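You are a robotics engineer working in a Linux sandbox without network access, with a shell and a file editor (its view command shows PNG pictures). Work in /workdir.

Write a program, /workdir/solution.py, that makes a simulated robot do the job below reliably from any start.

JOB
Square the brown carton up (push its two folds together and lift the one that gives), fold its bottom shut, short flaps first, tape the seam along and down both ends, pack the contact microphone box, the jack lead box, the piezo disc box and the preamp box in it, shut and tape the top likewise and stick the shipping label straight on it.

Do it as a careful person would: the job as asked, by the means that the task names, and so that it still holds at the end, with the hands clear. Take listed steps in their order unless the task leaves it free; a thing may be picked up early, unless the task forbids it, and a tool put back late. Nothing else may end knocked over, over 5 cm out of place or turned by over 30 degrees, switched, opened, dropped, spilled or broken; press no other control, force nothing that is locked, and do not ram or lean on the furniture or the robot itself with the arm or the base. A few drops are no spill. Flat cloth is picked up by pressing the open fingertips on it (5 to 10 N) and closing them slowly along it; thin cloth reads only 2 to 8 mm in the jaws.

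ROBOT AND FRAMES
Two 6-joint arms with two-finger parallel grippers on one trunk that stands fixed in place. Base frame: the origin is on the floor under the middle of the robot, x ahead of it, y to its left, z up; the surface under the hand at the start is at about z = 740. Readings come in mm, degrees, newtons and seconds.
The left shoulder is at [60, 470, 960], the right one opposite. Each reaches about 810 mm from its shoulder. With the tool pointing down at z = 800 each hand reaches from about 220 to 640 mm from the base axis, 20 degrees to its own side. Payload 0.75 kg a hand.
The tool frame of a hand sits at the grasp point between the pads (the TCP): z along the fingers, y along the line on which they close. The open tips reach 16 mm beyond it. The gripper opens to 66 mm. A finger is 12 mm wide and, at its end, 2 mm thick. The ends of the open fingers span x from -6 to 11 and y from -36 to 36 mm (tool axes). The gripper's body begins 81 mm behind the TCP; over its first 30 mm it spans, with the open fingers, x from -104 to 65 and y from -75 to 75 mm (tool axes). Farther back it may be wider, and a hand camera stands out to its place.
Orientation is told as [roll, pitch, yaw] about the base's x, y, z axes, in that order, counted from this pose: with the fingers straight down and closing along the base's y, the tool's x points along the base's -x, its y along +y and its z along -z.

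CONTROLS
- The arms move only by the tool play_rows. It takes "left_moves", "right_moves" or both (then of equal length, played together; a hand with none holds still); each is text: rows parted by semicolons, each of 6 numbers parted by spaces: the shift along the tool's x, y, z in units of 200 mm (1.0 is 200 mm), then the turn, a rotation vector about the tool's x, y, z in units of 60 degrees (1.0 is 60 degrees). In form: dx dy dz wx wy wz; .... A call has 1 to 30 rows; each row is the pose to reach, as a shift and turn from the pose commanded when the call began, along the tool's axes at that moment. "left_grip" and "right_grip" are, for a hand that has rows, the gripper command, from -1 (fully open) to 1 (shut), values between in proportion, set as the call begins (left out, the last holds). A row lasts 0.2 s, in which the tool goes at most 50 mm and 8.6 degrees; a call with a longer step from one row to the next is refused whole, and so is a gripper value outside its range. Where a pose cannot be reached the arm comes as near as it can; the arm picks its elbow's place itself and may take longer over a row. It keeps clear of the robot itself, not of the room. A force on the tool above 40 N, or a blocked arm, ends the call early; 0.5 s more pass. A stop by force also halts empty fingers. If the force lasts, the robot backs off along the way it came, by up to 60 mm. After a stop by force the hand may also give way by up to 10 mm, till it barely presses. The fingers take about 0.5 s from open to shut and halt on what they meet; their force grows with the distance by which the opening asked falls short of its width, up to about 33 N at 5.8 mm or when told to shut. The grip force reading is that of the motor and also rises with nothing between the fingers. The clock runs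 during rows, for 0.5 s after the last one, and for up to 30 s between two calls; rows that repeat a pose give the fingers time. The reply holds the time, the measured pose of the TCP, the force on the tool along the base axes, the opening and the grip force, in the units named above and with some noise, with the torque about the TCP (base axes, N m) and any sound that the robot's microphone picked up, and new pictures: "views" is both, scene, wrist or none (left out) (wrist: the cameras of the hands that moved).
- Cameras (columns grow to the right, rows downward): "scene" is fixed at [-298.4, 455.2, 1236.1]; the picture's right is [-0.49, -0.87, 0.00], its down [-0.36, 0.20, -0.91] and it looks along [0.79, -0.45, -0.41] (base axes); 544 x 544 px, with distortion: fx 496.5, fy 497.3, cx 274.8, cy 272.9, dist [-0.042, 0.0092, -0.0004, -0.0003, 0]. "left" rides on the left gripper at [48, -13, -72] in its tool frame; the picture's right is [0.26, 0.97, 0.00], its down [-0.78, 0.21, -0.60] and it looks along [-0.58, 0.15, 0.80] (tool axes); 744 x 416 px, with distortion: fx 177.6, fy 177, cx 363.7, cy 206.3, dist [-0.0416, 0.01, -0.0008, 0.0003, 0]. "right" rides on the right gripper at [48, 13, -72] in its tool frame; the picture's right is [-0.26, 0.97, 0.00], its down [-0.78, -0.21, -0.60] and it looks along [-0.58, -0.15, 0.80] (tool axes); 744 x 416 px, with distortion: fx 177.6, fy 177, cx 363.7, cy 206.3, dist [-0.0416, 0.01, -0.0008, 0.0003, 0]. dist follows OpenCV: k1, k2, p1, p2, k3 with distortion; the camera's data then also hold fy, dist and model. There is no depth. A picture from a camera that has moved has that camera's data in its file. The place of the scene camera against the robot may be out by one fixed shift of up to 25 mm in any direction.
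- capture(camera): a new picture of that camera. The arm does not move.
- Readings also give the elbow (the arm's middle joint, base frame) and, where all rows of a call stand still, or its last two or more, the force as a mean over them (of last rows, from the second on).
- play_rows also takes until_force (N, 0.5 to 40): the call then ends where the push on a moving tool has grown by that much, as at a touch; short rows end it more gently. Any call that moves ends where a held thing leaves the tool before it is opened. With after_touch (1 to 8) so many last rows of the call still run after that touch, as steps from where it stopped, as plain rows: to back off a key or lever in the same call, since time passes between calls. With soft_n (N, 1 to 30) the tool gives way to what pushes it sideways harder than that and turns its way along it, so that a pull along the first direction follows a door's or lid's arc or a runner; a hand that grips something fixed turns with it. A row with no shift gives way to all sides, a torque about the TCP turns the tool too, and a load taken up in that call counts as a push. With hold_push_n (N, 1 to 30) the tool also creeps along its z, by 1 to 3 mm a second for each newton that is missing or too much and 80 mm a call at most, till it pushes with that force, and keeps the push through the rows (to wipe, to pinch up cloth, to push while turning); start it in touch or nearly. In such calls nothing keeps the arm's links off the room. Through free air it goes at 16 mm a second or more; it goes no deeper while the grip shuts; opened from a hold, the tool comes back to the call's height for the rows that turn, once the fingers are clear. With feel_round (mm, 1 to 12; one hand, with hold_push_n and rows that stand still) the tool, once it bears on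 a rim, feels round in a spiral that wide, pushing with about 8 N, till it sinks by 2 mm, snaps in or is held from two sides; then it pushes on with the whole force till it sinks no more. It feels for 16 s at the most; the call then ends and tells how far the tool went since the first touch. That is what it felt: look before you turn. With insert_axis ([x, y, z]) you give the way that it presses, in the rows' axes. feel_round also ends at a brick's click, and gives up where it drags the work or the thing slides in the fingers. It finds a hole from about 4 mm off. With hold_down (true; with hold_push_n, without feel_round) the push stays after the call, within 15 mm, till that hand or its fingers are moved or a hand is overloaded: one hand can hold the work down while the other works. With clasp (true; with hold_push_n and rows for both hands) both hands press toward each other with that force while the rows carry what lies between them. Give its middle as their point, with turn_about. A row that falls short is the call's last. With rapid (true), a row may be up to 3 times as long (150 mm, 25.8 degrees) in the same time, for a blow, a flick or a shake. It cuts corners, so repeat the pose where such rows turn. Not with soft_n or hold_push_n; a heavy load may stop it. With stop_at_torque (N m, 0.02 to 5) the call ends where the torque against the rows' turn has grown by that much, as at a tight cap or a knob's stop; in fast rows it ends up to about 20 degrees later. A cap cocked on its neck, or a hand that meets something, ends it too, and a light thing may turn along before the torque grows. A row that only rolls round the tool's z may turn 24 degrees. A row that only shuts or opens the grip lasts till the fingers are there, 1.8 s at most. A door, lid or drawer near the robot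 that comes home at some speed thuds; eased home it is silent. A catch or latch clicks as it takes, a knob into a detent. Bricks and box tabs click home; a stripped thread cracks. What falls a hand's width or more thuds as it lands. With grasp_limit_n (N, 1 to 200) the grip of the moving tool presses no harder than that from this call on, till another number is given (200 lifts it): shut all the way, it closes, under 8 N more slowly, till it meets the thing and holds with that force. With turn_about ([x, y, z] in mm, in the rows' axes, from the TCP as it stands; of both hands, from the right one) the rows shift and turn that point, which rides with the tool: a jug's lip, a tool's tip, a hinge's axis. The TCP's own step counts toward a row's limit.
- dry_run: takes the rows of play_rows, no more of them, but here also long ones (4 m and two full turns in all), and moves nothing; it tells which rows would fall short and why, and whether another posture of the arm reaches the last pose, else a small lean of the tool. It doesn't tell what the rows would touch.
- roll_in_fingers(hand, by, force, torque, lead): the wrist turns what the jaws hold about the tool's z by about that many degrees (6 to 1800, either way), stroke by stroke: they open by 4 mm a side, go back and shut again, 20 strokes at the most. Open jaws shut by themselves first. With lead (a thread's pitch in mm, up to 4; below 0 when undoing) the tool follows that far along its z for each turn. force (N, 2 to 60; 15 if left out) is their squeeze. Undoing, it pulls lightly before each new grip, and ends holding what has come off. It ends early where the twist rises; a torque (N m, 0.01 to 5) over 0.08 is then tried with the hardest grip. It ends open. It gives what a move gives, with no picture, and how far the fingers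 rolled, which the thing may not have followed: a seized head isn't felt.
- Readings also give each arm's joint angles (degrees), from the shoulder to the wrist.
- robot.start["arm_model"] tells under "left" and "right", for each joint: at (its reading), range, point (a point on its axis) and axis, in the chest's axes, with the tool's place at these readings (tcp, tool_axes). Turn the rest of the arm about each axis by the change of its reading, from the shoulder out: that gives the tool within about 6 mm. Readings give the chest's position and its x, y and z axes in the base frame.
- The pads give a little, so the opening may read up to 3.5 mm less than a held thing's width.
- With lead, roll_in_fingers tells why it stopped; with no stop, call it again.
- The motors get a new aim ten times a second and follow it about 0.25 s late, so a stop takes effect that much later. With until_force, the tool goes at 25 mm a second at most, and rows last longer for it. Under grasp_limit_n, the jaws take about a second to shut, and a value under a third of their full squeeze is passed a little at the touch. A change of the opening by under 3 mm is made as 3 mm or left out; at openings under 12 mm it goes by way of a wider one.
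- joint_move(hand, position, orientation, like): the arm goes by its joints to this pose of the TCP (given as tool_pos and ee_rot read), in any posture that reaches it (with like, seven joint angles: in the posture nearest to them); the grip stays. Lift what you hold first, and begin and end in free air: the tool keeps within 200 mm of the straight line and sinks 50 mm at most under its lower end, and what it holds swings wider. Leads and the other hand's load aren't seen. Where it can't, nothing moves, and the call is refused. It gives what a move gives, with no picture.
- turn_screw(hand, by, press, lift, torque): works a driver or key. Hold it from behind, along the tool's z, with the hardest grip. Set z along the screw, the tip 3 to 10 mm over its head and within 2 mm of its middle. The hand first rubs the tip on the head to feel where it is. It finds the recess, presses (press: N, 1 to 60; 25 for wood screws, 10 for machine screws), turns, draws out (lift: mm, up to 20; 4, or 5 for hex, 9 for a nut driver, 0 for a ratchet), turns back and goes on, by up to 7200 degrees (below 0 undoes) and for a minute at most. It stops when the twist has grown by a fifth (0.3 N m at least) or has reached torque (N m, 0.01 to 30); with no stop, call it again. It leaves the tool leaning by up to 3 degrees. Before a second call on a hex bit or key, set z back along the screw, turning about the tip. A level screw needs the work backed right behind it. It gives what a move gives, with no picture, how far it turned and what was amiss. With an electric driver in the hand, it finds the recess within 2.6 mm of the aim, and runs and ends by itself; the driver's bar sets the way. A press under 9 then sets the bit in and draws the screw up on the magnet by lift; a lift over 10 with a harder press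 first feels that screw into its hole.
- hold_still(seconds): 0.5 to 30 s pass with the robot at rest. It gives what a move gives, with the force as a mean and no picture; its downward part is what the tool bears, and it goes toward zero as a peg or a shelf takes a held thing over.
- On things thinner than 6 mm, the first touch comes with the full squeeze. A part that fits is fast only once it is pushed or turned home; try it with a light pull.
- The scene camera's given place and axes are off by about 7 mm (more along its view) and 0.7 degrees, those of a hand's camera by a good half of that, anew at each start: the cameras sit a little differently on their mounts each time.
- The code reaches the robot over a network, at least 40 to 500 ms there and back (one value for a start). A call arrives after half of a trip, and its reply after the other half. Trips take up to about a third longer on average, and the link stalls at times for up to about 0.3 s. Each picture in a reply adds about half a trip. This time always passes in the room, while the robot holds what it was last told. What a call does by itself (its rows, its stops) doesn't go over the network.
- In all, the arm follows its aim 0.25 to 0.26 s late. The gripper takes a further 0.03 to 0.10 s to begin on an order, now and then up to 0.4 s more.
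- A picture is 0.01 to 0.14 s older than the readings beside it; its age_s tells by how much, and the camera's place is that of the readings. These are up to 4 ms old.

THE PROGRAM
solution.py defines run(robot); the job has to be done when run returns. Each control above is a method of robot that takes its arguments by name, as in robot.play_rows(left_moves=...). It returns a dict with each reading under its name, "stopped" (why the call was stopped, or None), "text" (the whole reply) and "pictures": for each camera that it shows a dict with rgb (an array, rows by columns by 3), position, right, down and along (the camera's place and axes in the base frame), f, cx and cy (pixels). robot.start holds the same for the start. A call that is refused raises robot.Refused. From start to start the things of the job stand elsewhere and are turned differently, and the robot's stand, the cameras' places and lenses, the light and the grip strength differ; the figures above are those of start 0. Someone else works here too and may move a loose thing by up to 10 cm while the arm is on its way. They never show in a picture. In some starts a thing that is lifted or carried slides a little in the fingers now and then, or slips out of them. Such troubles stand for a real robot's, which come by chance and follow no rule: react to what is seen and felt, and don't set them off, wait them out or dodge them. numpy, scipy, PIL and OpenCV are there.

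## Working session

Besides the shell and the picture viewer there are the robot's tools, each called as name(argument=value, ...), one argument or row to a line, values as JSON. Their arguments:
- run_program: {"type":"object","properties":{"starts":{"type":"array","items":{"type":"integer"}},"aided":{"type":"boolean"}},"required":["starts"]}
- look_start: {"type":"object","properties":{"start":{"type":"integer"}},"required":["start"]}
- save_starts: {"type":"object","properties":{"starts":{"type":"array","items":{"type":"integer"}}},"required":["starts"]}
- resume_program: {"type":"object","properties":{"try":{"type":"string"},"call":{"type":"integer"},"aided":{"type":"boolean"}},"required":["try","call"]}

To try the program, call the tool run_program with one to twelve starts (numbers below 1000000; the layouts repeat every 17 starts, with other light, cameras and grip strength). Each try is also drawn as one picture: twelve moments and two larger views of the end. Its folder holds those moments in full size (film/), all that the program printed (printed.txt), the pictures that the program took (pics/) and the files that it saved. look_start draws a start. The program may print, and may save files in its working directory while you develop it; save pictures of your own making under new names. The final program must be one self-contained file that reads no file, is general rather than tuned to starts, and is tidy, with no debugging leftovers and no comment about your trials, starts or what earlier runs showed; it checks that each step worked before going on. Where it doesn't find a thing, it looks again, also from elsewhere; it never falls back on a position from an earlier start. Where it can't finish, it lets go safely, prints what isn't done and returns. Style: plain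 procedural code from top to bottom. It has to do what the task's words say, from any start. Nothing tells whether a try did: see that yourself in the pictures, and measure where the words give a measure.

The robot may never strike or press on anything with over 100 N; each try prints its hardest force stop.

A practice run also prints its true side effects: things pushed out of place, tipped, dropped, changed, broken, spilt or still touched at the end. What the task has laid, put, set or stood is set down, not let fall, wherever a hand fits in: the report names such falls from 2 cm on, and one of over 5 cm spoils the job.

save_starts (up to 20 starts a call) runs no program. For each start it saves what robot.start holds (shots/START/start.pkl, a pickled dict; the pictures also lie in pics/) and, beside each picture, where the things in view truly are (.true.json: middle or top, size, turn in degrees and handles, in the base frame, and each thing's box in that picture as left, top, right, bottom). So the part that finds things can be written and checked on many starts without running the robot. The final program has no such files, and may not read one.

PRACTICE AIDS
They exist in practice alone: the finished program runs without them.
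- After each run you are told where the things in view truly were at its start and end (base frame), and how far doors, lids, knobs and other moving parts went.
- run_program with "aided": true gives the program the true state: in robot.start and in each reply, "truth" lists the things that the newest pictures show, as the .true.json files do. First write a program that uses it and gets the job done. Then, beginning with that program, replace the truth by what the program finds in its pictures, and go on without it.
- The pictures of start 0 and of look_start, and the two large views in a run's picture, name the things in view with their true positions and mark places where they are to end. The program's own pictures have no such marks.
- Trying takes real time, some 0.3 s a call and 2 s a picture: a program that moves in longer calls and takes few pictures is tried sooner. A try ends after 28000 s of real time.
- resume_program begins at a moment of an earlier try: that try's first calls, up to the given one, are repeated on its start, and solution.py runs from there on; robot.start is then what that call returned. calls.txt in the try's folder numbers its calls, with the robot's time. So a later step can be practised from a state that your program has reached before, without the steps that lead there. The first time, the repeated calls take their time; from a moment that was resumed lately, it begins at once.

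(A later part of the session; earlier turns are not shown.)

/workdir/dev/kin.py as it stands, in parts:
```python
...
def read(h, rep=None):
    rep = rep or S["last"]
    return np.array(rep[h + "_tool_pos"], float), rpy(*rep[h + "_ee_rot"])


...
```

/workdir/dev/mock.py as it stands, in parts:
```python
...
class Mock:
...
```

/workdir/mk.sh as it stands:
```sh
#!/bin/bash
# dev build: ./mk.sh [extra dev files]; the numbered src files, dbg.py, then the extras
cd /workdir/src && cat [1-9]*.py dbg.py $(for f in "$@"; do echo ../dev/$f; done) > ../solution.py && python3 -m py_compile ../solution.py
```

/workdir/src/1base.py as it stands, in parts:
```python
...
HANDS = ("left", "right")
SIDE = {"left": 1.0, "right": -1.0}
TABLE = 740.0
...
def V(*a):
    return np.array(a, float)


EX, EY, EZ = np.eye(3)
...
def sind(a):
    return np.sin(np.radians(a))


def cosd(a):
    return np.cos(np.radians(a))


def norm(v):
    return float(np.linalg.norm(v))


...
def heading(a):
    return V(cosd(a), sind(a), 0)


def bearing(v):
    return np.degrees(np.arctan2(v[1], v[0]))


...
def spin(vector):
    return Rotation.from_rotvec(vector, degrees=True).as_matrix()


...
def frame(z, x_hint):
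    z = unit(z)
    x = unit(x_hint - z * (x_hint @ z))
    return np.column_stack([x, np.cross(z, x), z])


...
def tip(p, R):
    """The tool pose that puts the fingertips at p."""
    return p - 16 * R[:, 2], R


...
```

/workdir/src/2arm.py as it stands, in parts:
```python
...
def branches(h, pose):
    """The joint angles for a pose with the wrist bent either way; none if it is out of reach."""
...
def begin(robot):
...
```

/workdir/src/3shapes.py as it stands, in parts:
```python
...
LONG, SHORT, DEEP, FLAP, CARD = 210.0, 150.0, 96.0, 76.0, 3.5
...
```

```bash
cd /workdir && cat src/90pack.py src/dbg.py dev/fm.py dev/f4.py dev/mock.py
```

```text
# ---------------------------------------------------------------- turning over and packing

SLOTS = {"contact microphone box": (35, 0, 15, 0), "jack lead box": (-35, 0, 15, 0),
         "piezo disc box": (36, 90, 3, 36), "preamp box": (-36, 90, 3, 32)}
BOX_IN_HAND = dict(x=5, y=1, z=4, phi=2, roll=2, pitch=6)
FLOOR = TABLE + 7.5


def turn_over():
    """Cradle two opposite corners in the open jaws, lift the carton and roll it half a turn about that diagonal."""
    c, corner = WORLD["carton"], V(LONG / 2 + CARD, SHORT / 2 + CARD)
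    skew, low = bearing(corner), TABLE + (CARD + DEEP) / 2

    def poses(x, y, z, diagonal, roll, gap, force):
        T, pitch, hands = spin(roll * heading(diagonal)), 32 * cosd(roll), {}
        for h in HANDS:
            out, up = SIDE[h] * T @ heading(diagonal + skew - 45), T @ EZ
            edge = V(x, y, z) - 16 * up + SIDE[h] * norm(corner) * heading(diagonal)
            hands[h] = tip(edge + out * (gap - 33 + 6 * abs(sind(pitch))), frame(-out * cosd(pitch) - up * sind(pitch), up))
        return hands

    def pushes(*key):
        return {h: -SIDE[h] * key[-1] * heading(key[3]) for h in HANDS}

    def span():
        return norm(np.subtract(*[where(h)[0] for h in HANDS])) - norm(np.subtract(*[aim(h)[0] for h in HANDS]))

    now, air, end = (c["x"], c["y"], c["z"], c["phi"] - skew, 0), (400, -15, 935, 100), (395, -20, low, 128, 180)
    clasp = [(*np.add(now, (0, 0, 60, 0, 0)), 45, 0), (*now, 45, 0), (*now, 0, 0), (*now, 0, 10)]
    roll = [(*air, angle, 0, 10) for angle in (0, 45, 90, 135, 180)]
    down = [(*np.add(end, (0, 0, z, 0, 0)), gap, force) for z, gap, force in ((18, 0, 10), (-5, 0, 10), (0, 0, 0), (16, 42, 0), (90, 50, 0))]
    log("room %.0f" % headroom(paths_of(poses, clasp + roll + down), 66, "carton"))  #dbg
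    reach(paths_of(poses, clasp + roll + down), {h: 66 for h in HANDS})
    glide(poses, clasp, 6, pushes)
    show("clasp %.0f" % span())  #dbg
    glide(poses, clasp[-1:] + roll[:1], 8, pushes)
    show("up %.0f" % span())  #dbg
    glide(poses, roll, 7, pushes)
    show("rolled %.0f" % span())  #dbg
    glide(poses, roll[-1:] + down[:1], 13, pushes)
    glide(poses, down, 5, pushes)
    c.update(x=end[0], y=end[1], z=low, phi=end[3] - skew, lower=90, sway=0, upper0=0, upper1=0, upper2=0, upper3=0)


def spread_long_flaps(place):
    """Pinch the long flaps, turn the carton to (x, y, phi) by them, and bend them outward to make room for the hand."""
    c = WORLD["carton"]

    def poses(x, y, phi, lift, angle, radius, lean, along, width, *forces):
        hands = {}
        for h in HANDS:
            u, out = SIDE[h] * heading(phi), SIDE[h] * heading(phi - 90)
            hinge = V(x, y, c["z"] + DEEP / 2 + lift) + (SHORT + CARD) / 2 * out + along * u
            up, side = EZ * cosd(lean) + out * sind(lean), out * cosd(lean) - EZ * sind(lean)
            hands[h] = tip(on_flap(hinge, out, angle, radius, -min(width, 2)) + width / 2 * side, frame(-up * cosd(20) - u * sind(20), u))
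        return hands

    def pushes(*key):
        return {h: SIDE[h] * key[-2] * heading(key[2] - 90) - key[-1] * EZ for h in HANDS}

    now = (c["x"], c["y"], c["phi"])
    keys = [(*now, 0, 0, 105, 0, 25, 0, 0, 0), (*now, 0, 0, 50, 0, 25, 0, 0, 0), (*now, 6, 0, 50, 0, 25, 0, 0, 0), (*place, 6, 0, 50, 0, 25, 0, 0, 0)]
    keys += [(*place, *key) for key in (
        (-2, 0, 50, 0, 25, 0, 0, 0), (-2, -35, 50, 35, 25, 0, 0, 0), (-2, -35, 50, 35, 25, 30, 0, 0), (0, -60, 54, 35, 10, 30, 2, 4),
        (0, -85, 56, 25, 0, 30, 0, 5), (0, -105, 56, 15, 0, 30, -1, 5), (0, -60, 56, 15, 0, 30, 0, 0), (0, -25, 105, 15, 0, 30, 0, 0))]
    reach(paths_of(poses, keys), {h: 40 for h in HANDS})
    settle(HANDS)
    glide(poses, keys[:2], 5)
    grip(HANDS, 0)
    show("pinch")  #dbg
    if min(map(opening, HANDS)) < 1:
        grip(HANDS, 40)
        withdraw(HANDS, 55 * EZ)
        return
    glide(poses, keys[1:3], 2)
    glide(poses, keys[2:4], 12)
    glide(poses, keys[3:6], 5)
    glide(poses, keys[5:7], 3, grips={h: 30 for h in HANDS})
    glide(poses, keys[6:], 6, pushes)
    c.update(zip(("x", "y", "phi"), place), upper0=-50, upper2=-50)


def slot_pose(name, way):
    """Where a box is let go in the carton, tilted toward the middle so that the fingers clear the wall."""
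    (top, u, v), (across, turn, lean, under), size = carton_top(), SLOTS[name], BOXES[name]
    height = size[2] / 2 * cosd(lean) + size[turn == 0] / 2 * sind(lean)
    return (level(top, FLOOR + under + height) + across * v,
            spin(-np.sign(across) * lean * u) @ about_z(bearing(u) + turn + way))


def box_grasp(name):
    """The best way to grip a box across its width: the tool's pose, and the turn that the box gets in its slot."""
    (p, R), height, choices = pose_of(WORLD[name]), BOXES[name][2], []
    across, turn = SLOTS[name][:2]
    for side in (1, -1):
        for pitch in (8, 16, 24):
            grasp = tip(p + R[:, 2] * (height / 2 - min(height - 9, 22)), R @ frame(V(-side * sind(pitch), 0, -cosd(pitch)), side * EX))
            path = [shifted(grasp, 70 * R[:, 2]), grasp]
            q = posture("left", path + [shifted(grasp, 90 * EZ)])
            if q is not None:
                room = min(headroom({"left": path}, 66, name), distance_between(finger_parts(grasp, 66), things_about(name)))
                choices.append((2 * min(room, 6) - pitch / 2 - abs(q[5]) / 30, grasp, 180 * (side < 0) + 180 * (turn * across > 0)))
    if not choices:
        raise Failed("the %s is out of reach" % name)
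    log("  grasp score %.0f" % max(c[0] for c in choices))  #dbg
    return max(choices, key=lambda choice: choice[0])[1:]


def pack(name):
    """Pick a box up with the left hand and set it down in its slot."""
    h, width = "left", BOXES[name][1]
    find(name, LOOSE, [h])
    grasp, way = box_grasp(name)
    reach({h: [shifted(grasp, 70 * pose_of(WORLD[name])[1][:, 2]), grasp]}, {h: 66})
    settle([h])
    locate(name, [snap(h), snap("scene")], LOOSE)
    grasp, way = box_grasp(name)
    go({h: shifted(grasp, 35 * pose_of(WORLD[name])[1][:, 2])}, 14)
    go({h: grasp}, 7)
    grip([h], 0, 6, grasp_limit_n=14)
    show("held", [h])  #dbg
    p, R = pose_of(WORLD.pop(name))
    carry(h, name, (grasp[1].T @ (p - grasp[0]), grasp[1].T @ R))
    go({h: shifted(grasp, 90 * EZ)}, 14)
    put = bring(h, slot_pose(name, way))
    reach({h: [(level(put[0], 975), put[1]), put]})
    look_in_hand(h, name, BOX_IN_HAND, [h])
    locate("carton", [snap(camera) for camera in ("right", "scene")], UPRIGHT)
    put = bring(h, slot_pose(name, way))
    log("  room %.0f" % headroom({h: [shifted(put, 50 * EZ), put]}, width + 7, *BOXES))  #dbg
    go({h: shifted(put, 42 * EZ - np.sign(SLOTS[name][0]) * 7 * (SLOTS[name][1] == 0) * carton_top()[2])}, 16)
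    settle([h])
    go({h: put}, 6)
    show("put", [h])  #dbg
    grip([h], width + 7)
    empty(h)
    p, R = slot_pose(name, way)
    WORLD[name] = dict(zip("xyz", p), phi=bearing(R[:, 0]), roll=0, pitch=0)
    go({h: shifted(put, 40 * R[:, 2])}, 10)
    go({h: (level(aim(h)[0], 975), put[1])}, grasp_limit_n=200)
    locate(name, [snap(h), snap("right")], LOOSE, 0)


# ---------------------------------------------------------------- dev only
import json, pickle, glob, os, time


def log(s):
    with open("log.txt", "a") as f:
        f.write(s + "\n")


def after_call(plans, last):
    rep = S["last"]
    extra = [l for l in rep["text"].split("\n") if not l.startswith(("time_s", "left_", "right_", "chest", "truth", "picture", "scene", "heard: rip", "heard: snap")) and "joints allow" not in l]
    if any(extra) and extra != S.get("said"):
        log("   !! %.1f " % rep["time_s"] + " / ".join(extra)[:260])
    S["said"] = extra
    if last:
        with open("servo.jsonl", "a") as f:
            for h, plan in plans.items():
                qm = motors(h)
                qc = min((qm + wrap(b - qm) for b in branches(h, S["command"][h])), key=lambda b: np.abs(b - qm).sum(), default=qm)
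                f.write(json.dumps(dict(h=h, t=rep["time_s"], plan=np.round(np.array(plan[-8:]) - S["offset"][h], 3).tolist(), qc=qc.tolist(), qm=qm.tolist(), way=S["way"][h].tolist(), push=S["push"][h].tolist(), F=rep[h + "_ft_force"], anchored=S["anchored"][h], stop=rep["stopped"])) + "\n")


def show(tag="", hands=HANDS):
    r = S["last"]
    s = "%s t=%.1f" % (tag, r["time_s"])
    for h in hands:
        p = where(h)[0]
        s += " | %s %s off %s F %s w %.1f" % (h[0], np.round(p).astype(int).tolist(), np.round(p - aim(h)[0]).astype(int).tolist(), np.round(r[h + "_ft_force"]).astype(int).tolist(), r[h + "_grip_width"])
    log(s.replace(", ", ","))


def keep_shot(camera, r):
    S.setdefault("shots", []).append(dict(cam=camera, pic=r["pictures"][camera], motors={h: motors(h) for h in HANDS}, width={h: opening(h) for h in HANDS}, truth=r.get("truth"), t=S["last"]["time_s"], world={k: dict(v) for k, v in WORLD.items()}))


def overlay(view, names, zoom=1):
    im = np.clip(view["rgb"], 0, 255)
    im = np.where((view["free"] < 300)[..., None], 0.6 * im + V(60, 0, 60), im).astype(np.uint8)
    im = cv2.resize(im, None, fx=zoom, fy=zoom, interpolation=cv2.INTER_CUBIC)
    for name in names:
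        ids, pixels, out, ends = contour(name, view)
        if len(ids):
            good = edges_near(name, view, pixels, out, 1, 2)[1].max(axis=1) > 0.15
            for p, e, g in zip(pixels, ends, good):
                cv2.circle(im, tuple(int(round(v)) for v in ((p + 0.5) * zoom - 0.5) * 16), 14 + 6 * zoom, ((0, 255, 0) if g else (255, 0, 0)) if e else ((0, 255, 255) if g else (0, 0, 255)), -1, cv2.LINE_AA, 4)
    return im


def sheet(images, cols, path):
    h, w = max(i.shape[0] for i in images), max(i.shape[1] for i in images)
    M = np.zeros((h * -(-len(images) // cols), w * min(cols, len(images)), 3), np.uint8)
    for k, im in enumerate(images):
        M[h * (k // cols):h * (k // cols) + im.shape[0], w * (k % cols):w * (k % cols) + im.shape[1]] = im
    cv2.imwrite(path, M[..., ::-1])


TRUE_NAMES = {"gun": "red tape gun", "label": "shipping label"}


def true_carton(T):
    W = {k.replace("brown carton", "").strip(): v for k, v in T.items() if k.startswith("brown carton")}
    s = ""
    for a, b in (("", "back wall"), ("left wall", "right wall")):
        if a in W and b in W:
            s = "%s" % np.round((V(*W[a]["centre"]) + W[b]["centre"]) / 2).astype(int).tolist()
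    if "" in W: s += " yaw %.0f tilt %.0f" % (W[""]["yaw"], W[""]["tilt"])
    if "left wall" in W and "right wall" in W: s += " phi %.0f" % bearing(V(*W["left wall"]["centre"]) - W["right wall"]["centre"])
    th = [W[k]["now"] for k in ("left wall", "right wall") if k in W]
    s += " th %s" % ("%.0f" % th[0] if th else "?")
    for end in ("bottom", "top"):
        s += " %s " % end[0] + "/".join("%.0f" % W[k]["now"] if k in W else "?" for k in ("%s %s flap" % (side, end) for side in ("back", "left", "front", "right")))
    return s.replace(", ", ",")


def truth_now(n):
    return {t["name"]: t for shot in S.get("shots", [])[-n:] for t in shot["truth"] or []}


def report(name, views, share, tries):
    T, t = truth_now(len(views)), WORLD[name]
    s = "  see#%d %s %.2f%s [%.0f,%.0f,%.0f] phi %.0f" % (len(S["shots"]), name[:6], share, "*" * (tries > 1), t["x"], t["y"], t["z"], t["phi"])
    if name == "carton":
        s += " th %.0f " % t["theta"] + "/".join("%.0f" % t["upper%d" % i] for i in range(4)) + " || " + true_carton(T)
    elif TRUE_NAMES.get(name, name) in T:
        tr = T[TRUE_NAMES.get(name, name)]
        p, R = pose_of(t)
        s += " tilt %.0f || err %s yaw %.0f tilt %s" % (np.degrees(np.arccos(R[2, 2])), np.round(p + R @ V(45, 17.5, 0) * (name == "gun") - tr["centre"]).astype(int).tolist(), wrap(t["phi"] - tr["yaw"] - 90 * (name != "gun"), 180), tr["tilt"])
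    log(s)
    if name == "carton" or share < 0.7 or S.get("draw"):
        sheet([overlay(v, [name]) for v in views[-3:]], 3, "see_%03d_%s.jpg" % (len(S["shots"]), name[:3]))


def true_roller(tag, top, u, cam="scene"):
    r = S["robot"].capture(camera=cam); T = {t["name"]: t for t in r.get("truth") or []}
    p, R = where("right"); C = np.column_stack([u, np.cross(u, EZ), EZ])
    s = "  %s read %s F %s w %.1f" % (tag, (C.T @ (p + R @ S["contact"]["right"] - top)).round().astype(int).tolist(), (C.T @ S["last"]["right_ft_force"]).round().astype(int).tolist(), opening("right"))
    if "red tape gun" in T:
        g, hd = V(*T["red tape gun"]["centre"]), V(*T["red tape gun"]["handles"][0])
        a = unit(g - hd); z = R @ S["grasp"]["right"][1][:, 2]; z = unit(z - a * (z @ a)); x = spin(-9.94 * z) @ a
        s += " true %s lean %.0f tip %.0f" % ((C.T @ (g + 141.5 * x - 50.5 * np.cross(z, x) - top)).round().astype(int).tolist(), np.degrees(np.arctan2(-x @ u, -x[2])), np.degrees(np.arcsin(z[2])))
    for k, o in (("brown carton left wall", 106.75 * u), ("brown carton", -76.75 * C[:, 1])):
        if k in T: s += " c %s" % (C.T @ (T[k]["centre"] - o - top))[:2].round().astype(int).tolist(); break
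    log(s.replace(", ", ",") + " " + S["heard"].replace("heard: ", "").replace("rip, ", "r").replace("rip", "r")[S.get("told", 0):]); S["told"] = len(S["heard"].replace("heard: ", "").replace("rip, ", "r").replace("rip", "r"))


def save_state(tag):
    state = {k: v for k, v in S.items() if k not in ("robot", "shots", "last")}; state["saved"] = S["last"]["time_s"]
    pickle.dump((state, WORLD), open("state_%s.pkl" % tag, "wb"))
    log("== %s t=%.1f" % (tag, S["last"]["time_s"]))


def load_state(robot, run, tag):
    state, world = pickle.load(open("/workdir/runs/%s/state_%s.pkl" % (run, tag), "rb"))
    S.update(state, robot=robot, last=robot.start, shots=[])
    assert abs(state.get("saved", robot.start["time_s"]) - robot.start["time_s"]) < 0.25, state["saved"]
    WORLD.update(world); S.setdefault("grasp", {}); WORLD["carton"].setdefault("sway", 0)
    if int(run[:3]) <= 60: S["props"][0] = (LEAFLET, S["props"][0][1] - 335 * EX, np.eye(3))
    if int(run[:3]) <= 60: WORLD["gun"].update(zip("xy", pose_of(WORLD["gun"])[0] - pose_of(WORLD["gun"])[1] @ V(80.5, 24.8, 0)))


def dump_shots():
    shots = S.get("shots", [])
    for shot in shots:
        if shot["pic"] is not None and shot["pic"]["rgb"].ndim == 3:
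            shot["pic"] = dict(shot["pic"], rgb=cv2.imencode(".png", shot["pic"]["rgb"])[1].ravel())
    pickle.dump(shots, open("shots.pkl", "wb"))


def guarded(job):
    import traceback
    try:
        job()
    except Exception:
        log(" | ".join(l.strip() for l in traceback.format_exc().splitlines()[-12:] if "~~" not in l and "^^" not in l and "File" not in l)[-400:])
    dump_shots()


def run(robot):
    begin(robot)
    def job():
        calibrate(); survey()
        c = WORLD["carton"]
        spread_tube(19); c["theta"] = 20
        stand_up(); twist_square(141); crease_short_flaps((*BENCH, 135)); shut_long_flaps(); c["phi"] = 139
        rest = take_gun(); tape_seam(); return_gun(rest)
        log("-- flip"); turn_over(); spread_long_flaps((*BENCH, 135))
        swing({"left": parked("left")}); turn_to({"right": (middle_of("carton") + 40 * EZ, 330, 0, 45)})
        for name in BOXES: pack(name)
        log("-- top"); crease_short_flaps((*BENCH, 135)); shut_long_flaps(); c["phi"] = 139
        rest = take_gun(); tape_seam(); return_gun(rest)
    guarded(job)
def run(robot):
    load_state(robot, "062_start0", "gun")
    def job():
        S["draw"] = True
        rest = (V(396, -288, 770), about_z(8))
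        tape_seam(); save_state("taped")
        return_gun(rest)
        find("gun", FLAT, ["right"]); find("carton", UPRIGHT); save_state("bottom")
    guarded(job)
"""Kinematic dry run of solution.py: python3 mock.py START"""
import sys, os, pickle, glob, json, numpy as np
os.makedirs("/tmp/mock", exist_ok=True); os.chdir("/tmp/mock")
for f in glob.glob("*"):
    if os.path.isfile(f): os.remove(f)
exec(open("/workdir/solution.py").read())
def to_rpy(R): return Rotation.from_matrix(R @ DOWNWARD).as_euler("xyz", degrees=True)
def true_things(s):
    T = {}
    for c in ("scene", "left", "right"):
        for t in json.load(open(f"/workdir/shots/{s}/pics/000_{c}.true.json"))["things"]: T[t["name"]] = t
    return T
class Mock:
    class Refused(Exception): pass
    def __init__(s, start):
        st = pickle.load(open("/workdir/shots/%s/start.pkl" % start, "rb"))
        s.q = {h: np.array(st[h + "_joint angles"], float)[[0, 1, 3, 4, 5, 6]] for h in HANDS}
        s.t, s.w, s.calls = 0, {h: 66.0 for h in HANDS}, 0
        s.cmd = {h: fk(h, s.q[h]) for h in HANDS}
        s.start = dict(s.rep(), truth=list(true_things(start).values())); del s.start["pictures"]
    def rep(s):
        r = dict(time_s=s.t, stopped=None, text="", truth=[], pictures={c: None for c in HANDS + ("scene",)})
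        for h in HANDS:
            p, R = fk(h, s.q[h])
            r.update({h + "_tool_pos": p.tolist(), h + "_ee_rot": to_rpy(R).tolist(), h + "_joint angles": np.insert(s.q[h], 2, 0).tolist(),
                      h + "_ft_force": [0, 0, 0], h + "_wrist_torque": [0, 0, 0], h + "_grip_width": s.w[h], h + "_gripper_force": 0})
        return r
    def joint_move(s, hand, **k): s.cmd[hand] = fk(hand, s.q[hand]); return s.rep()
    def play_rows(s, **k):
        s.calls += 1
        rows = {h: np.array([[float(v) for v in r.split()] for r in k[h + "_moves"].split(";")]) for h in HANDS if h + "_moves" in k}
        worst = 1e9; base = dict(s.cmd); n = len(next(iter(rows.values()))); assert n <= 30
        for h in HANDS:
            if h + "_grip" in k: assert h in rows; s.w[h] = max(3, 33 * (1 - k[h + "_grip"]))
        for i in range(n):
            for h, R in rows.items():
                p0, R0 = base[h]
                pose = (p0 + R0 @ R[i, :3] * 200, R0 @ spin(R[i, 3:] * 60))
                mm, deg = norm(pose[0] - s.cmd[h][0]), angle_between(pose[1], s.cmd[h][1])
                if mm > 50 or deg > 8.6: print("call", s.calls, h, "row", i, "too long", round(mm), round(deg, 1))
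                s.cmd[h] = pose
                q = min((s.q[h] + wrap(b - s.q[h]) for b in branches(h, pose)), key=lambda b: np.abs(b - s.q[h]).sum(), default=None)
                if q is None: print("call", s.calls, h, "row", i, "out of reach")
                else: s.q[h] = q
            worst = min(worst, apart(*(balls(h, s.q[h], s.w[h]) for h in HANDS)))
        if worst < 5: print("call", s.calls, "hands within %.0f" % worst)
        s.t += 0.2 * n + 0.6
        return s.rep()
    def hold_still(s, seconds): s.t += seconds; return s.rep()
    def capture(s, camera): return dict(s.rep(), truth=[])
def snap(camera): return dict(camera=camera)
def calibrate():
    T = {t["name"]: t for t in S["robot"].start["truth"]}; S["T"] = T
    X, Y = T["brown carton front top flap"]["centre"][:2]; X -= 86
    WORLD["carton"] = dict(x=X, y=Y - 75, z=0, phi=90, theta=2, tilt=0, lower=0, sway=0, upper0=0, upper1=0, upper2=0, upper3=0)
    swing({h: parked(h) for h in HANDS})
    S["props"] = [None, (LEAFLET, V(X, Y - 75, TABLE), np.eye(3))]
def locate(name, views, spreads, radius=0):
    t, T = WORLD[name], S["T"]
    if "base" not in t and name not in S.setdefault("mocked", ["carton"]):
        S["mocked"].append(name)
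        tr = T.get(TRUE_NAMES.get(name, name)); c = WORLD["carton"]
        if tr is None: tr = dict(centre=[c["x"] + 10, c["y"] + (-275 if name == "gun" else 400), 769], yaw=6)
        t.update(zip("xyz", tr["centre"]), phi=wrap(tr["yaw"] + 90 * (name != "gun"), 180))
        if name == "gun": t.update(zip("xyz", V(*tr["centre"]) - about_z(tr["yaw"]) @ V(45, 17.5, 0)))
    return True
_survey = survey
def survey():
    S["props"][0] = S["props"][1]; _survey()
if __name__ == "__main__":
    for start in sys.argv[1:]:
        robot = Mock(start); t0 = time.time()
        log("#### %s" % start); run(robot)
        print("mock", start, "ok:", robot.calls, "calls, t=%.0f, cpu %.1f" % (robot.t, time.time() - t0))
```

```bash
cd /workdir; cat dev/e34.py
```

```text
def spread(h, c, phi, a, r, out, along=0, width=0, lift=0, lean=20):
    """Inner pad on the inner face of a long flap that stands at angle a; the hand leans outward by `out`."""
    s = -MIRROR[h]
    u, w = s * heading(phi), s * heading(phi - 90)
    f, n = EZ * cosd(a) - w * sind(a), w * cosd(a) + EZ * sind(a)
    up, side = EZ * cosd(out) + w * sind(out), w * cosd(out) - EZ * sind(out)
    R = frame(-(up * cosd(lean) + u * sind(lean)), u)
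    return tip(V(*c[:2], 838 + lift) + 76.75 * w + along * u + r * f - (2 * n if width else 0) + side * width / 2, R)

def run(robot):
    load_state(robot, "045_start2")
    for h in HANDS:
        S["point"][h] = V(0, 0, 16); S["trim"][h] = np.zeros(6)
    keys = np.array([(389, -20, 864, 105, 0), (400, -15, 935, 100, 0), (400, -15, 935, 100, 180), (395, -20, 805, 128, 180), (395, -20, 783, 128, 180)], float)
    at = lambda h, k, gap=0: cradle(h, k[:3], k[3], k[4], gap)
    def high(h): p, R = at(h, keys[0], 45); return p + V(0, 0, 70), R
    path = lambda h: [high(h), at(h, keys[0], 45)] + [at(h, a + (b - a) * t) for a, b in zip(keys, keys[1:]) for t in np.linspace(0, 1, 7)]
    go({h: (S["aim"][h][0] + V(-20, -40 * MIRROR[h], 60), S["aim"][h][1]) for h in HANDS}, grips={h: 66 for h in HANDS})
    swing({h: posture_for(h, path(h)) for h in HANDS}); show("swung")
    go({h: at(h, keys[0], 45) for h in HANDS}, mm=15); show("near")
    push = lambda phi, f: {h: MIRROR[h] * f * heading(phi) for h in HANDS}
    go({h: at(h, keys[0]) for h in HANDS}, mm=6)
    play({h: [at(h, keys[0])] * 5 for h in HANDS}, push=push(105, 10)); show("clasp")
    for a, b in zip(keys, keys[1:]):
        n = max(int(abs(b[4] - a[4]) / 6), *(steps(at(h, a), at(h, b), 12, 4) for h in HANDS))
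        play({h: [at(h, a + (b - a) * t) for t in np.arange(1, n + 1) / n] for h in HANDS}, push=push(b[3], 10), views="scene"); show(str(b)); truth()
    play({h: [at(h, keys[-1] + V(0, 0, 6, 0, 0))] * 3 for h in HANDS}, push=push(135, 0))
    go({h: at(h, keys[-1] + V(0, 0, 20, 0, 0), 42) for h in HANDS}, mm=8, views="both"); show("free"); truth()
    c, phi = upright(things()) if "truth" in robot.start and robot.start["truth"] else (V(395, -20, 0), 92)
    for h in HANDS: S["point"][h] = V(0, 0, 16)
    go({h: (S["aim"][h][0] + V(-15, -MIRROR[h] * 30, 150), frame(V(0, MIRROR[h] * 0.8, -1), -MIRROR[h] * EY)) for h in HANDS}, grips={h: 40 for h in HANDS})
    c1 = V(400, -20, 0)
    path = lambda h: [spread(h, c, phi, 0, 100, 0, 25), spread(h, c, phi, 0, 50, 0, 25), spread(h, c1, 135, 0, 50, 0, 25), spread(h, c1, 135, -35, 50, 35, 25), spread(h, c1, 135, -100, 52, 10, 0, 50)]
    swing({h: posture_for(h, path(h)) for h in HANDS}); settle(HANDS); show("above")
    go({h: path(h)[1] for h in HANDS}, mm=10)
    play({h: [path(h)[1]] * 3 for h in HANDS}, {h: 0 for h in HANDS}, views="scene"); show("pinch"); truth()
    ts = np.linspace(0, 1, 15)[1:]
    play({h: [spread(h, c + (c1 - c) * t, phi + (135 - phi) * t, 0, 50, 0, 25, 0, 6 * min(1, 5 * t, 4.5 - 5 * t)) for t in ts] for h in HANDS}, views="scene"); show("yaw"); truth()
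    play({h: [spread(h, c1, 135, -35 * t, 50, 35 * t, 25, 0, -2) for t in ts[1::2]] for h in HANDS}, views="scene"); show("35"); truth()
    play({h: [spread(h, c1, 135, -35, 50, 35, 25, 30 * t, -2) for t in (0.3, 0.6, 1)] for h in HANDS}, {h: 30 for h in HANDS}, views="scene"); show("open"); truth()
    keys = np.array([(-35, 50, 35, 25, 0, 0), (-60, 54, 35, 10, 2, 4), (-85, 56, 25, 0, 0, 5), (-105, 56, 15, 0, -1, 5)], float)
    for a, b in zip(keys, keys[1:]):
        play({h: [spread(h, c1, 135, *(a + (b - a) * t)[:4], 30) for t in ts[1::2]] for h in HANDS}, push={h: -MIRROR[h] * b[4] * heading(45) - b[5] * EZ for h in HANDS}, views="scene"); show(str(b)); truth()
    go({h: spread(h, c1, 135, -60, 56, 15, 0, 30) for h in HANDS}, mm=10, push={h: np.zeros(3) for h in HANDS})
    go({h: spread(h, c1, 135, -25, 100, 15, 0, 30) for h in HANDS}, mm=15, views="both"); show("off"); truth()
    upright(things())
```

```bash
cd /workdir && cat dev/e37.py dev/e38.py
```

```text
def label_truth():
    for t in S["last"].get("truth", []):
        if "label" in t["name"]: log("   label %s yaw %s tilt %s z %s" % (t["centre"], t["yaw"], t["tilt"], t["foot_top_z"]))

def nip(at, yaw, pitch, back=0, up=1):
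    z = heading(yaw) * cosd(pitch) - EZ * sind(pitch)
    return tip(at - back * z, frame(z, up * heading(yaw + 90)))

def run(robot):
    load_state(robot, "045_start2")
    for h in HANDS:
        S["point"][h] = V(0, 0, 16); S["trim"][h] = np.zeros(6)
    h = "right"
    L, a = V(504, -426, 813), -8
    at = L - (57 - 15) * heading(a)
    c, phi = V(389, -20, 914), 141
    put = c + 37 * heading(phi + 90) - 42 * heading(phi)
    P = lambda at, yaw, back=0: nip(at, yaw - 15, 25, back, -1)
    go({h: (S["aim"][h][0] + V(-40, -60, 40), S["aim"][h][1])}, grips={h: 26})
    q = posture_for(h, [P(at + 90 * EZ, a, 30), P(at - 5 * EZ, a, 30), P(at, a), P(at + 160 * EZ, a)]); log(str(q.round()))
    swing({h: q}, views="both"); show("swung", [h])
    go({h: P(at - 10 * EZ, a, 30)}, mm=15); settle([h]); snap("right"); show("before", [h])
    go({h: P(at, a)}, mm=6, views="both"); show("in", [h]); label_truth()
    grip(h, 0, rows=4, grasp_limit_n=200, views="both"); show("shut", [h]); label_truth()
    go({h: P(at + 15 * EZ - 10 * heading(a), a)}, mm=4, views="both"); show("lift", [h]); label_truth()
    go({h: P(at + 60 * EZ - 30 * heading(a), a)}, mm=6, views="both"); show("lift", [h]); label_truth()
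    go({h: P(at + 160 * EZ, a)}, mm=15, views="both"); show("lift", [h]); label_truth()
    path = line(S["aim"][h], P(put + 60 * EZ, phi), 30)
    print(follow(h, path) is not None)
    q = posture_for(h, [P(put + 60 * EZ, phi), P(put, phi)]); log(str(q.round()))
    for qq in joint_line(h, S["q"][h], q)[::3]: log("  %s %s" % (fk(h, qq)[0].round(), fk(h, qq)[1][:, 1].round(1)))
    swing({h: q}, views="both"); show("above", [h]); label_truth()
def label_truth():
    for t in S["last"].get("truth", []):
        if "label" in t["name"] and t["centre"][1] > -300:
            c = V(*t["centre"]) - V(389, -20, 914)
            log("   label along %.0f across %.0f yaw %s tilt %s z %s" % (c @ heading(141), c @ heading(51), t["yaw"], t["tilt"], t["foot_top_z"]))

def nip(at, yaw, pitch, back=0, up=1):
    z = heading(yaw) * cosd(pitch) - EZ * sind(pitch)
    return tip(at - back * z, frame(z, up * heading(yaw + 90)))

def run(robot):
    load_state(robot, "051_start2")
    h = "right"
    c, phi = V(389, -20, 914), 141
    u, v = heading(phi), heading(phi - 90)
    put = c - 37 * v - 42 * u
    P = lambda at, yaw, back=0, pitch=25: nip(at, yaw - 15, pitch, back, -1)
    go({h: P(put + 30 * EZ - 15 * u, phi)}, mm=6, views="both"); show("down", [h]); label_truth()
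    go({h: P(put + 10 * EZ - 19 * u, phi)}, mm=4, views="both"); show("down", [h]); label_truth()
    RL = frame(-EZ * cosd(40) - u * sind(40), u)
    L = lambda along, z, across=-37: tip(c + along * u + across * v + z * EZ, RL)
    swing({"left": posture_for("left", [L(20, 90), L(20, 0)])}, {"left": 30})
    go({"left": L(15, 20)}, mm=15, views="both"); show("left above", ["left"]); label_truth()
    go({"left": L(15, 3)}, mm=4, push={"left": -8 * EZ}, views="both"); show("left press", ["left"]); label_truth()
    go({"left": L(-15, 3)}, mm=4, views="both"); show("left slide", ["left"]); label_truth()
    grip(h, 14, views="both"); show("open", [h]); label_truth()
    go({h: P(put + 10 * EZ - 45 * u, phi)}, mm=4, views="both"); show("back", [h]); label_truth()
    go({h: P(put + 60 * EZ - 70 * u - 70 * v, phi - 30)}, mm=15, views="both"); show("back", [h]); label_truth()
    go({"left": L(-58, 3)}, mm=4, views="both"); show("left slide", ["left"]); label_truth()
    go({"left": L(-50, 60)}, mm=10, push={"left": 0 * EZ}, views="both"); show("left up", ["left"]); label_truth()
```

```bash
cd /workdir && cat > /tmp/t1.py <<'EOF'
import sys; sys.argv=['x']
exec(open('/workdir/dev/mock.py').read().split('if __name__')[0])
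robot=Mock(0); begin(robot)
corner = V(LONG / 2 + CARD, SHORT / 2 + CARD); skew, low = bearing(corner), TABLE + (CARD + DEEP) / 2
def poses(x, y, z, diagonal, roll, gap, force, P=32):
    T, pitch, hands = spin(roll * heading(diagonal)), P * cosd(roll), {}
    for h in HANDS:
        out, up = SIDE[h] * T @ heading(diagonal + skew - 45), T @ EZ
        edge = V(x, y, z) - 16 * up + SIDE[h] * norm(corner) * heading(diagonal)
        hands[h] = tip(edge + out * (gap - 33 + 6 * abs(sind(pitch))), frame(-out * cosd(pitch) - up * sind(pitch), up))
    return hands
now, air, end = (385,-25,864,139-skew, 0), (400, -15, 935, 100), (395, -20, low, 128, 180)
clasp = [(*np.add(now, (0, 0, 60, 0, 0)), 45, 0), (*now, 45, 0), (*now, 0, 0), (*now, 0, 10)]
roll = [(*air, angle, 0, 10) for angle in (0, 45, 90, 135, 180)]
down = [(*np.add(end, (0, 0, z, 0, 0)), gap, force) for z, gap, force in ((18, 0, 10), (-5, 0, 10), (0, 0, 0), (16, 42, 0), (90, 50, 0))]
for k in clasp+roll+down:
    print(np.round(k).astype(int).tolist())
    for h in HANDS:
        print('   ',h[0], [b.round().astype(int).tolist() for b in branches(h, poses(*k)[h])])
EOF
./mk.sh fm.py; python3 /tmp/t1.py; sed -n 1,30p dev/e33.py
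```

```text
[385, -25, 924, 103, 0, 45, 0]
    l [[31, 12, 125, 89, 44, 54], [31, 12, 125, -91, -44, -126]]
    r [[18, 21, 111, 72, 60, 58], [18, 21, 111, -108, -60, -122]]
[385, -25, 864, 103, 0, 45, 0]
    l [[31, 22, 126, 100, 45, 38], [31, 22, 126, -80, -45, -142]]
    r [[18, 29, 112, 78, 58, 47], [18, 29, 112, -102, -58, -133]]
[385, -25, 864, 103, 0, 0, 0]
    l [[37, 25, 120, 103, 41, 42], [37, 25, 120, -77, -41, -138]]
    r [[24, 30, 109, 81, 54, 50], [24, 30, 109, -99, -54, -130]]
[385, -25, 864, 103, 0, 0, 10]
    l [[37, 25, 120, 103, 41, 42], [37, 25, 120, -77, -41, -138]]
    r [[24, 30, 109, 81, 54, 50], [24, 30, 109, -99, -54, -130]]
[400, -15, 935, 100, 0, 0, 10]
    l [[32, 17, 114, 82, 46, 62], [32, 17, 114, -98, -46, -118]]
    r [[25, 22, 106, 75, 53, 64], [25, 22, 106, -105, -53, -116]]
[400, -15, 935, 100, 45, 0, 10]
    l [[27, 30, 110, 95, 73, 86], [27, 30, 110, -85, -73, -94]]
    r [[21, 32, 95, 73, 76, 104], [21, 32, 95, -107, -76, -76]]
[400, -15, 935, 100, 90, 0, 10]
    l [[33, 32, 126, 134, 84, 106], [33, 32, 126, -46, -84, -74]]
    r [[21, 31, 107, 92, 76, 132], [21, 31, 107, -88, -76, -48]]
[400, -15, 935, 100, 135, 0, 10]
    l [[46, 13, 135, 164, 49, 143], [46, 13, 135, -16, -49, -37]]
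    r [[24, 18, 114, 89, 58, -176], [24, 18, 114, -91, -58, 4]]
[400, -15, 935, 100, 180, 0, 10]
    l [[38, 8, 120, 92, 27, -111], [38, 8, 120, -88, -27, 69]]
    r [[23, 26, 92, 62, 73, -112], [23, 26, 92, -118, -73, 68]]
[395, -20, 808, 128, 180, 0, 10]
    l [[63, 25, 129, -148, 34, 164], [63, 25, 129, 32, -34, -16]]
    r [[24, 65, 44, 52, 98, -118], [24, 65, 44, -128, -98, 62]]
[395, -20, 785, 128, 180, 0, 10]
    l [[63, 29, 128, -151, 38, 167], [63, 29, 128, 29, -38, -13]]
    r [[24, 68, 43, 52, 97, -119], [24, 68, 43, -128, -97, 61]]
[395, -20, 790, 128, 180, 0, 0]
    l [[63, 28, 128, -150, 37, 167], [63, 28, 128, 30, -37, -13]]
    r [[24, 67, 43, 52, 97, -119], [24, 67, 43, -128, -97, 61]]
[395, -20, 806, 128, 180, 42, 0]
    l [[66, 22, 137, -148, 39, 167], [66, 22, 137, 32, -39, -13]]
    r [[21, 73, 28, 52, 106, -114], [21, 73, 28, -128, -106, 66]]
[395, -20, 880, 128, 180, 50, 0]
    l [[67, 6, 138, -132, 28, 149], [67, 6, 138, 48, -28, -31]]
    r [[20, 70, 18, 55, 113, -104], [20, 70, 18, -125, -113, 76]]
SKEW = np.degrees(np.arctan2(78.5, 108.5))
def cradle(h, c, delta, rho, gap=0, side=1, slope=30, level=-12):
    """side=1: long axis at delta + SKEW before the roll."""
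    d = heading(delta)
    T = turn(d, rho)
    s = -MIRROR[h]
    w, k = s * T @ heading(delta + side * (SKEW - 45)), T @ EZ
    p = slope * cosd(rho)
    R = frame(-w * cosd(p) - k * sind(p), k)
    return tip(c + level * k + s * 133.9 * d + w * (gap - 33 + 6 * abs(sind(p))), R)

def run(robot):
    load_state(robot, "045_start2")
    for h in HANDS:
        S["point"][h] = V(0, 0, 16); S["trim"][h] = np.zeros(6)
    keys = np.array([(389, -20, 864, 105, 0), (395, -15, 890, 100, 0), (410, -10, 935, 95, 0)] + [(410, -10, 935, 95, r) for r in range(30, 181, 30)] + [(410, -10, 830, 105, 180), (410, -10, 800, 110, 180), (410, -10, 786, 110, 180)], float)
    at = lambda h, k, gap=0: cradle(h, k[:3], k[3], k[4], gap)
    def high(h): p, R = at(h, keys[0], 45); return p + V(0, 0, 70), R
    path = lambda h: [high(h), at(h, keys[0], 45)] + [at(h, k) for k in keys]
    go({h: (S["aim"][h][0] + V(-20, -40 * MIRROR[h], 60), S["aim"][h][1]) for h in HANDS}, grips={h: 66 for h in HANDS})
    qs = {h: posture_for(h, path(h)) for h in HANDS}
    swing(qs); show("swung")
    go({h: at(h, keys[0], 45) for h in HANDS}, mm=15); show("near")
    push = lambda phi, f: {h: MIRROR[h] * f * heading(phi) for h in HANDS}
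    go({h: at(h, keys[0]) for h in HANDS}, mm=6)
    play({h: [at(h, keys[0])] * 5 for h in HANDS}, push=push(105, 10), views="both"); show("clasp"); truth()
    for a, b in zip(keys, keys[1:]):
        n = max(steps(at(h, a), at(h, b), 12, 4) for h in HANDS)
        play({h: [at(h, a + (b - a) * t) for t in np.arange(1, n + 1) / n] for h in HANDS}, push=push(b[3], 10), views="scene"); show(str(b)); truth()
        if S["last"]["stopped"] or np.linalg.norm(where("left")[0] - where("right")[0]) < np.linalg.norm(S["aim"]["left"][0] - S["aim"]["right"][0]) - 22: return
```

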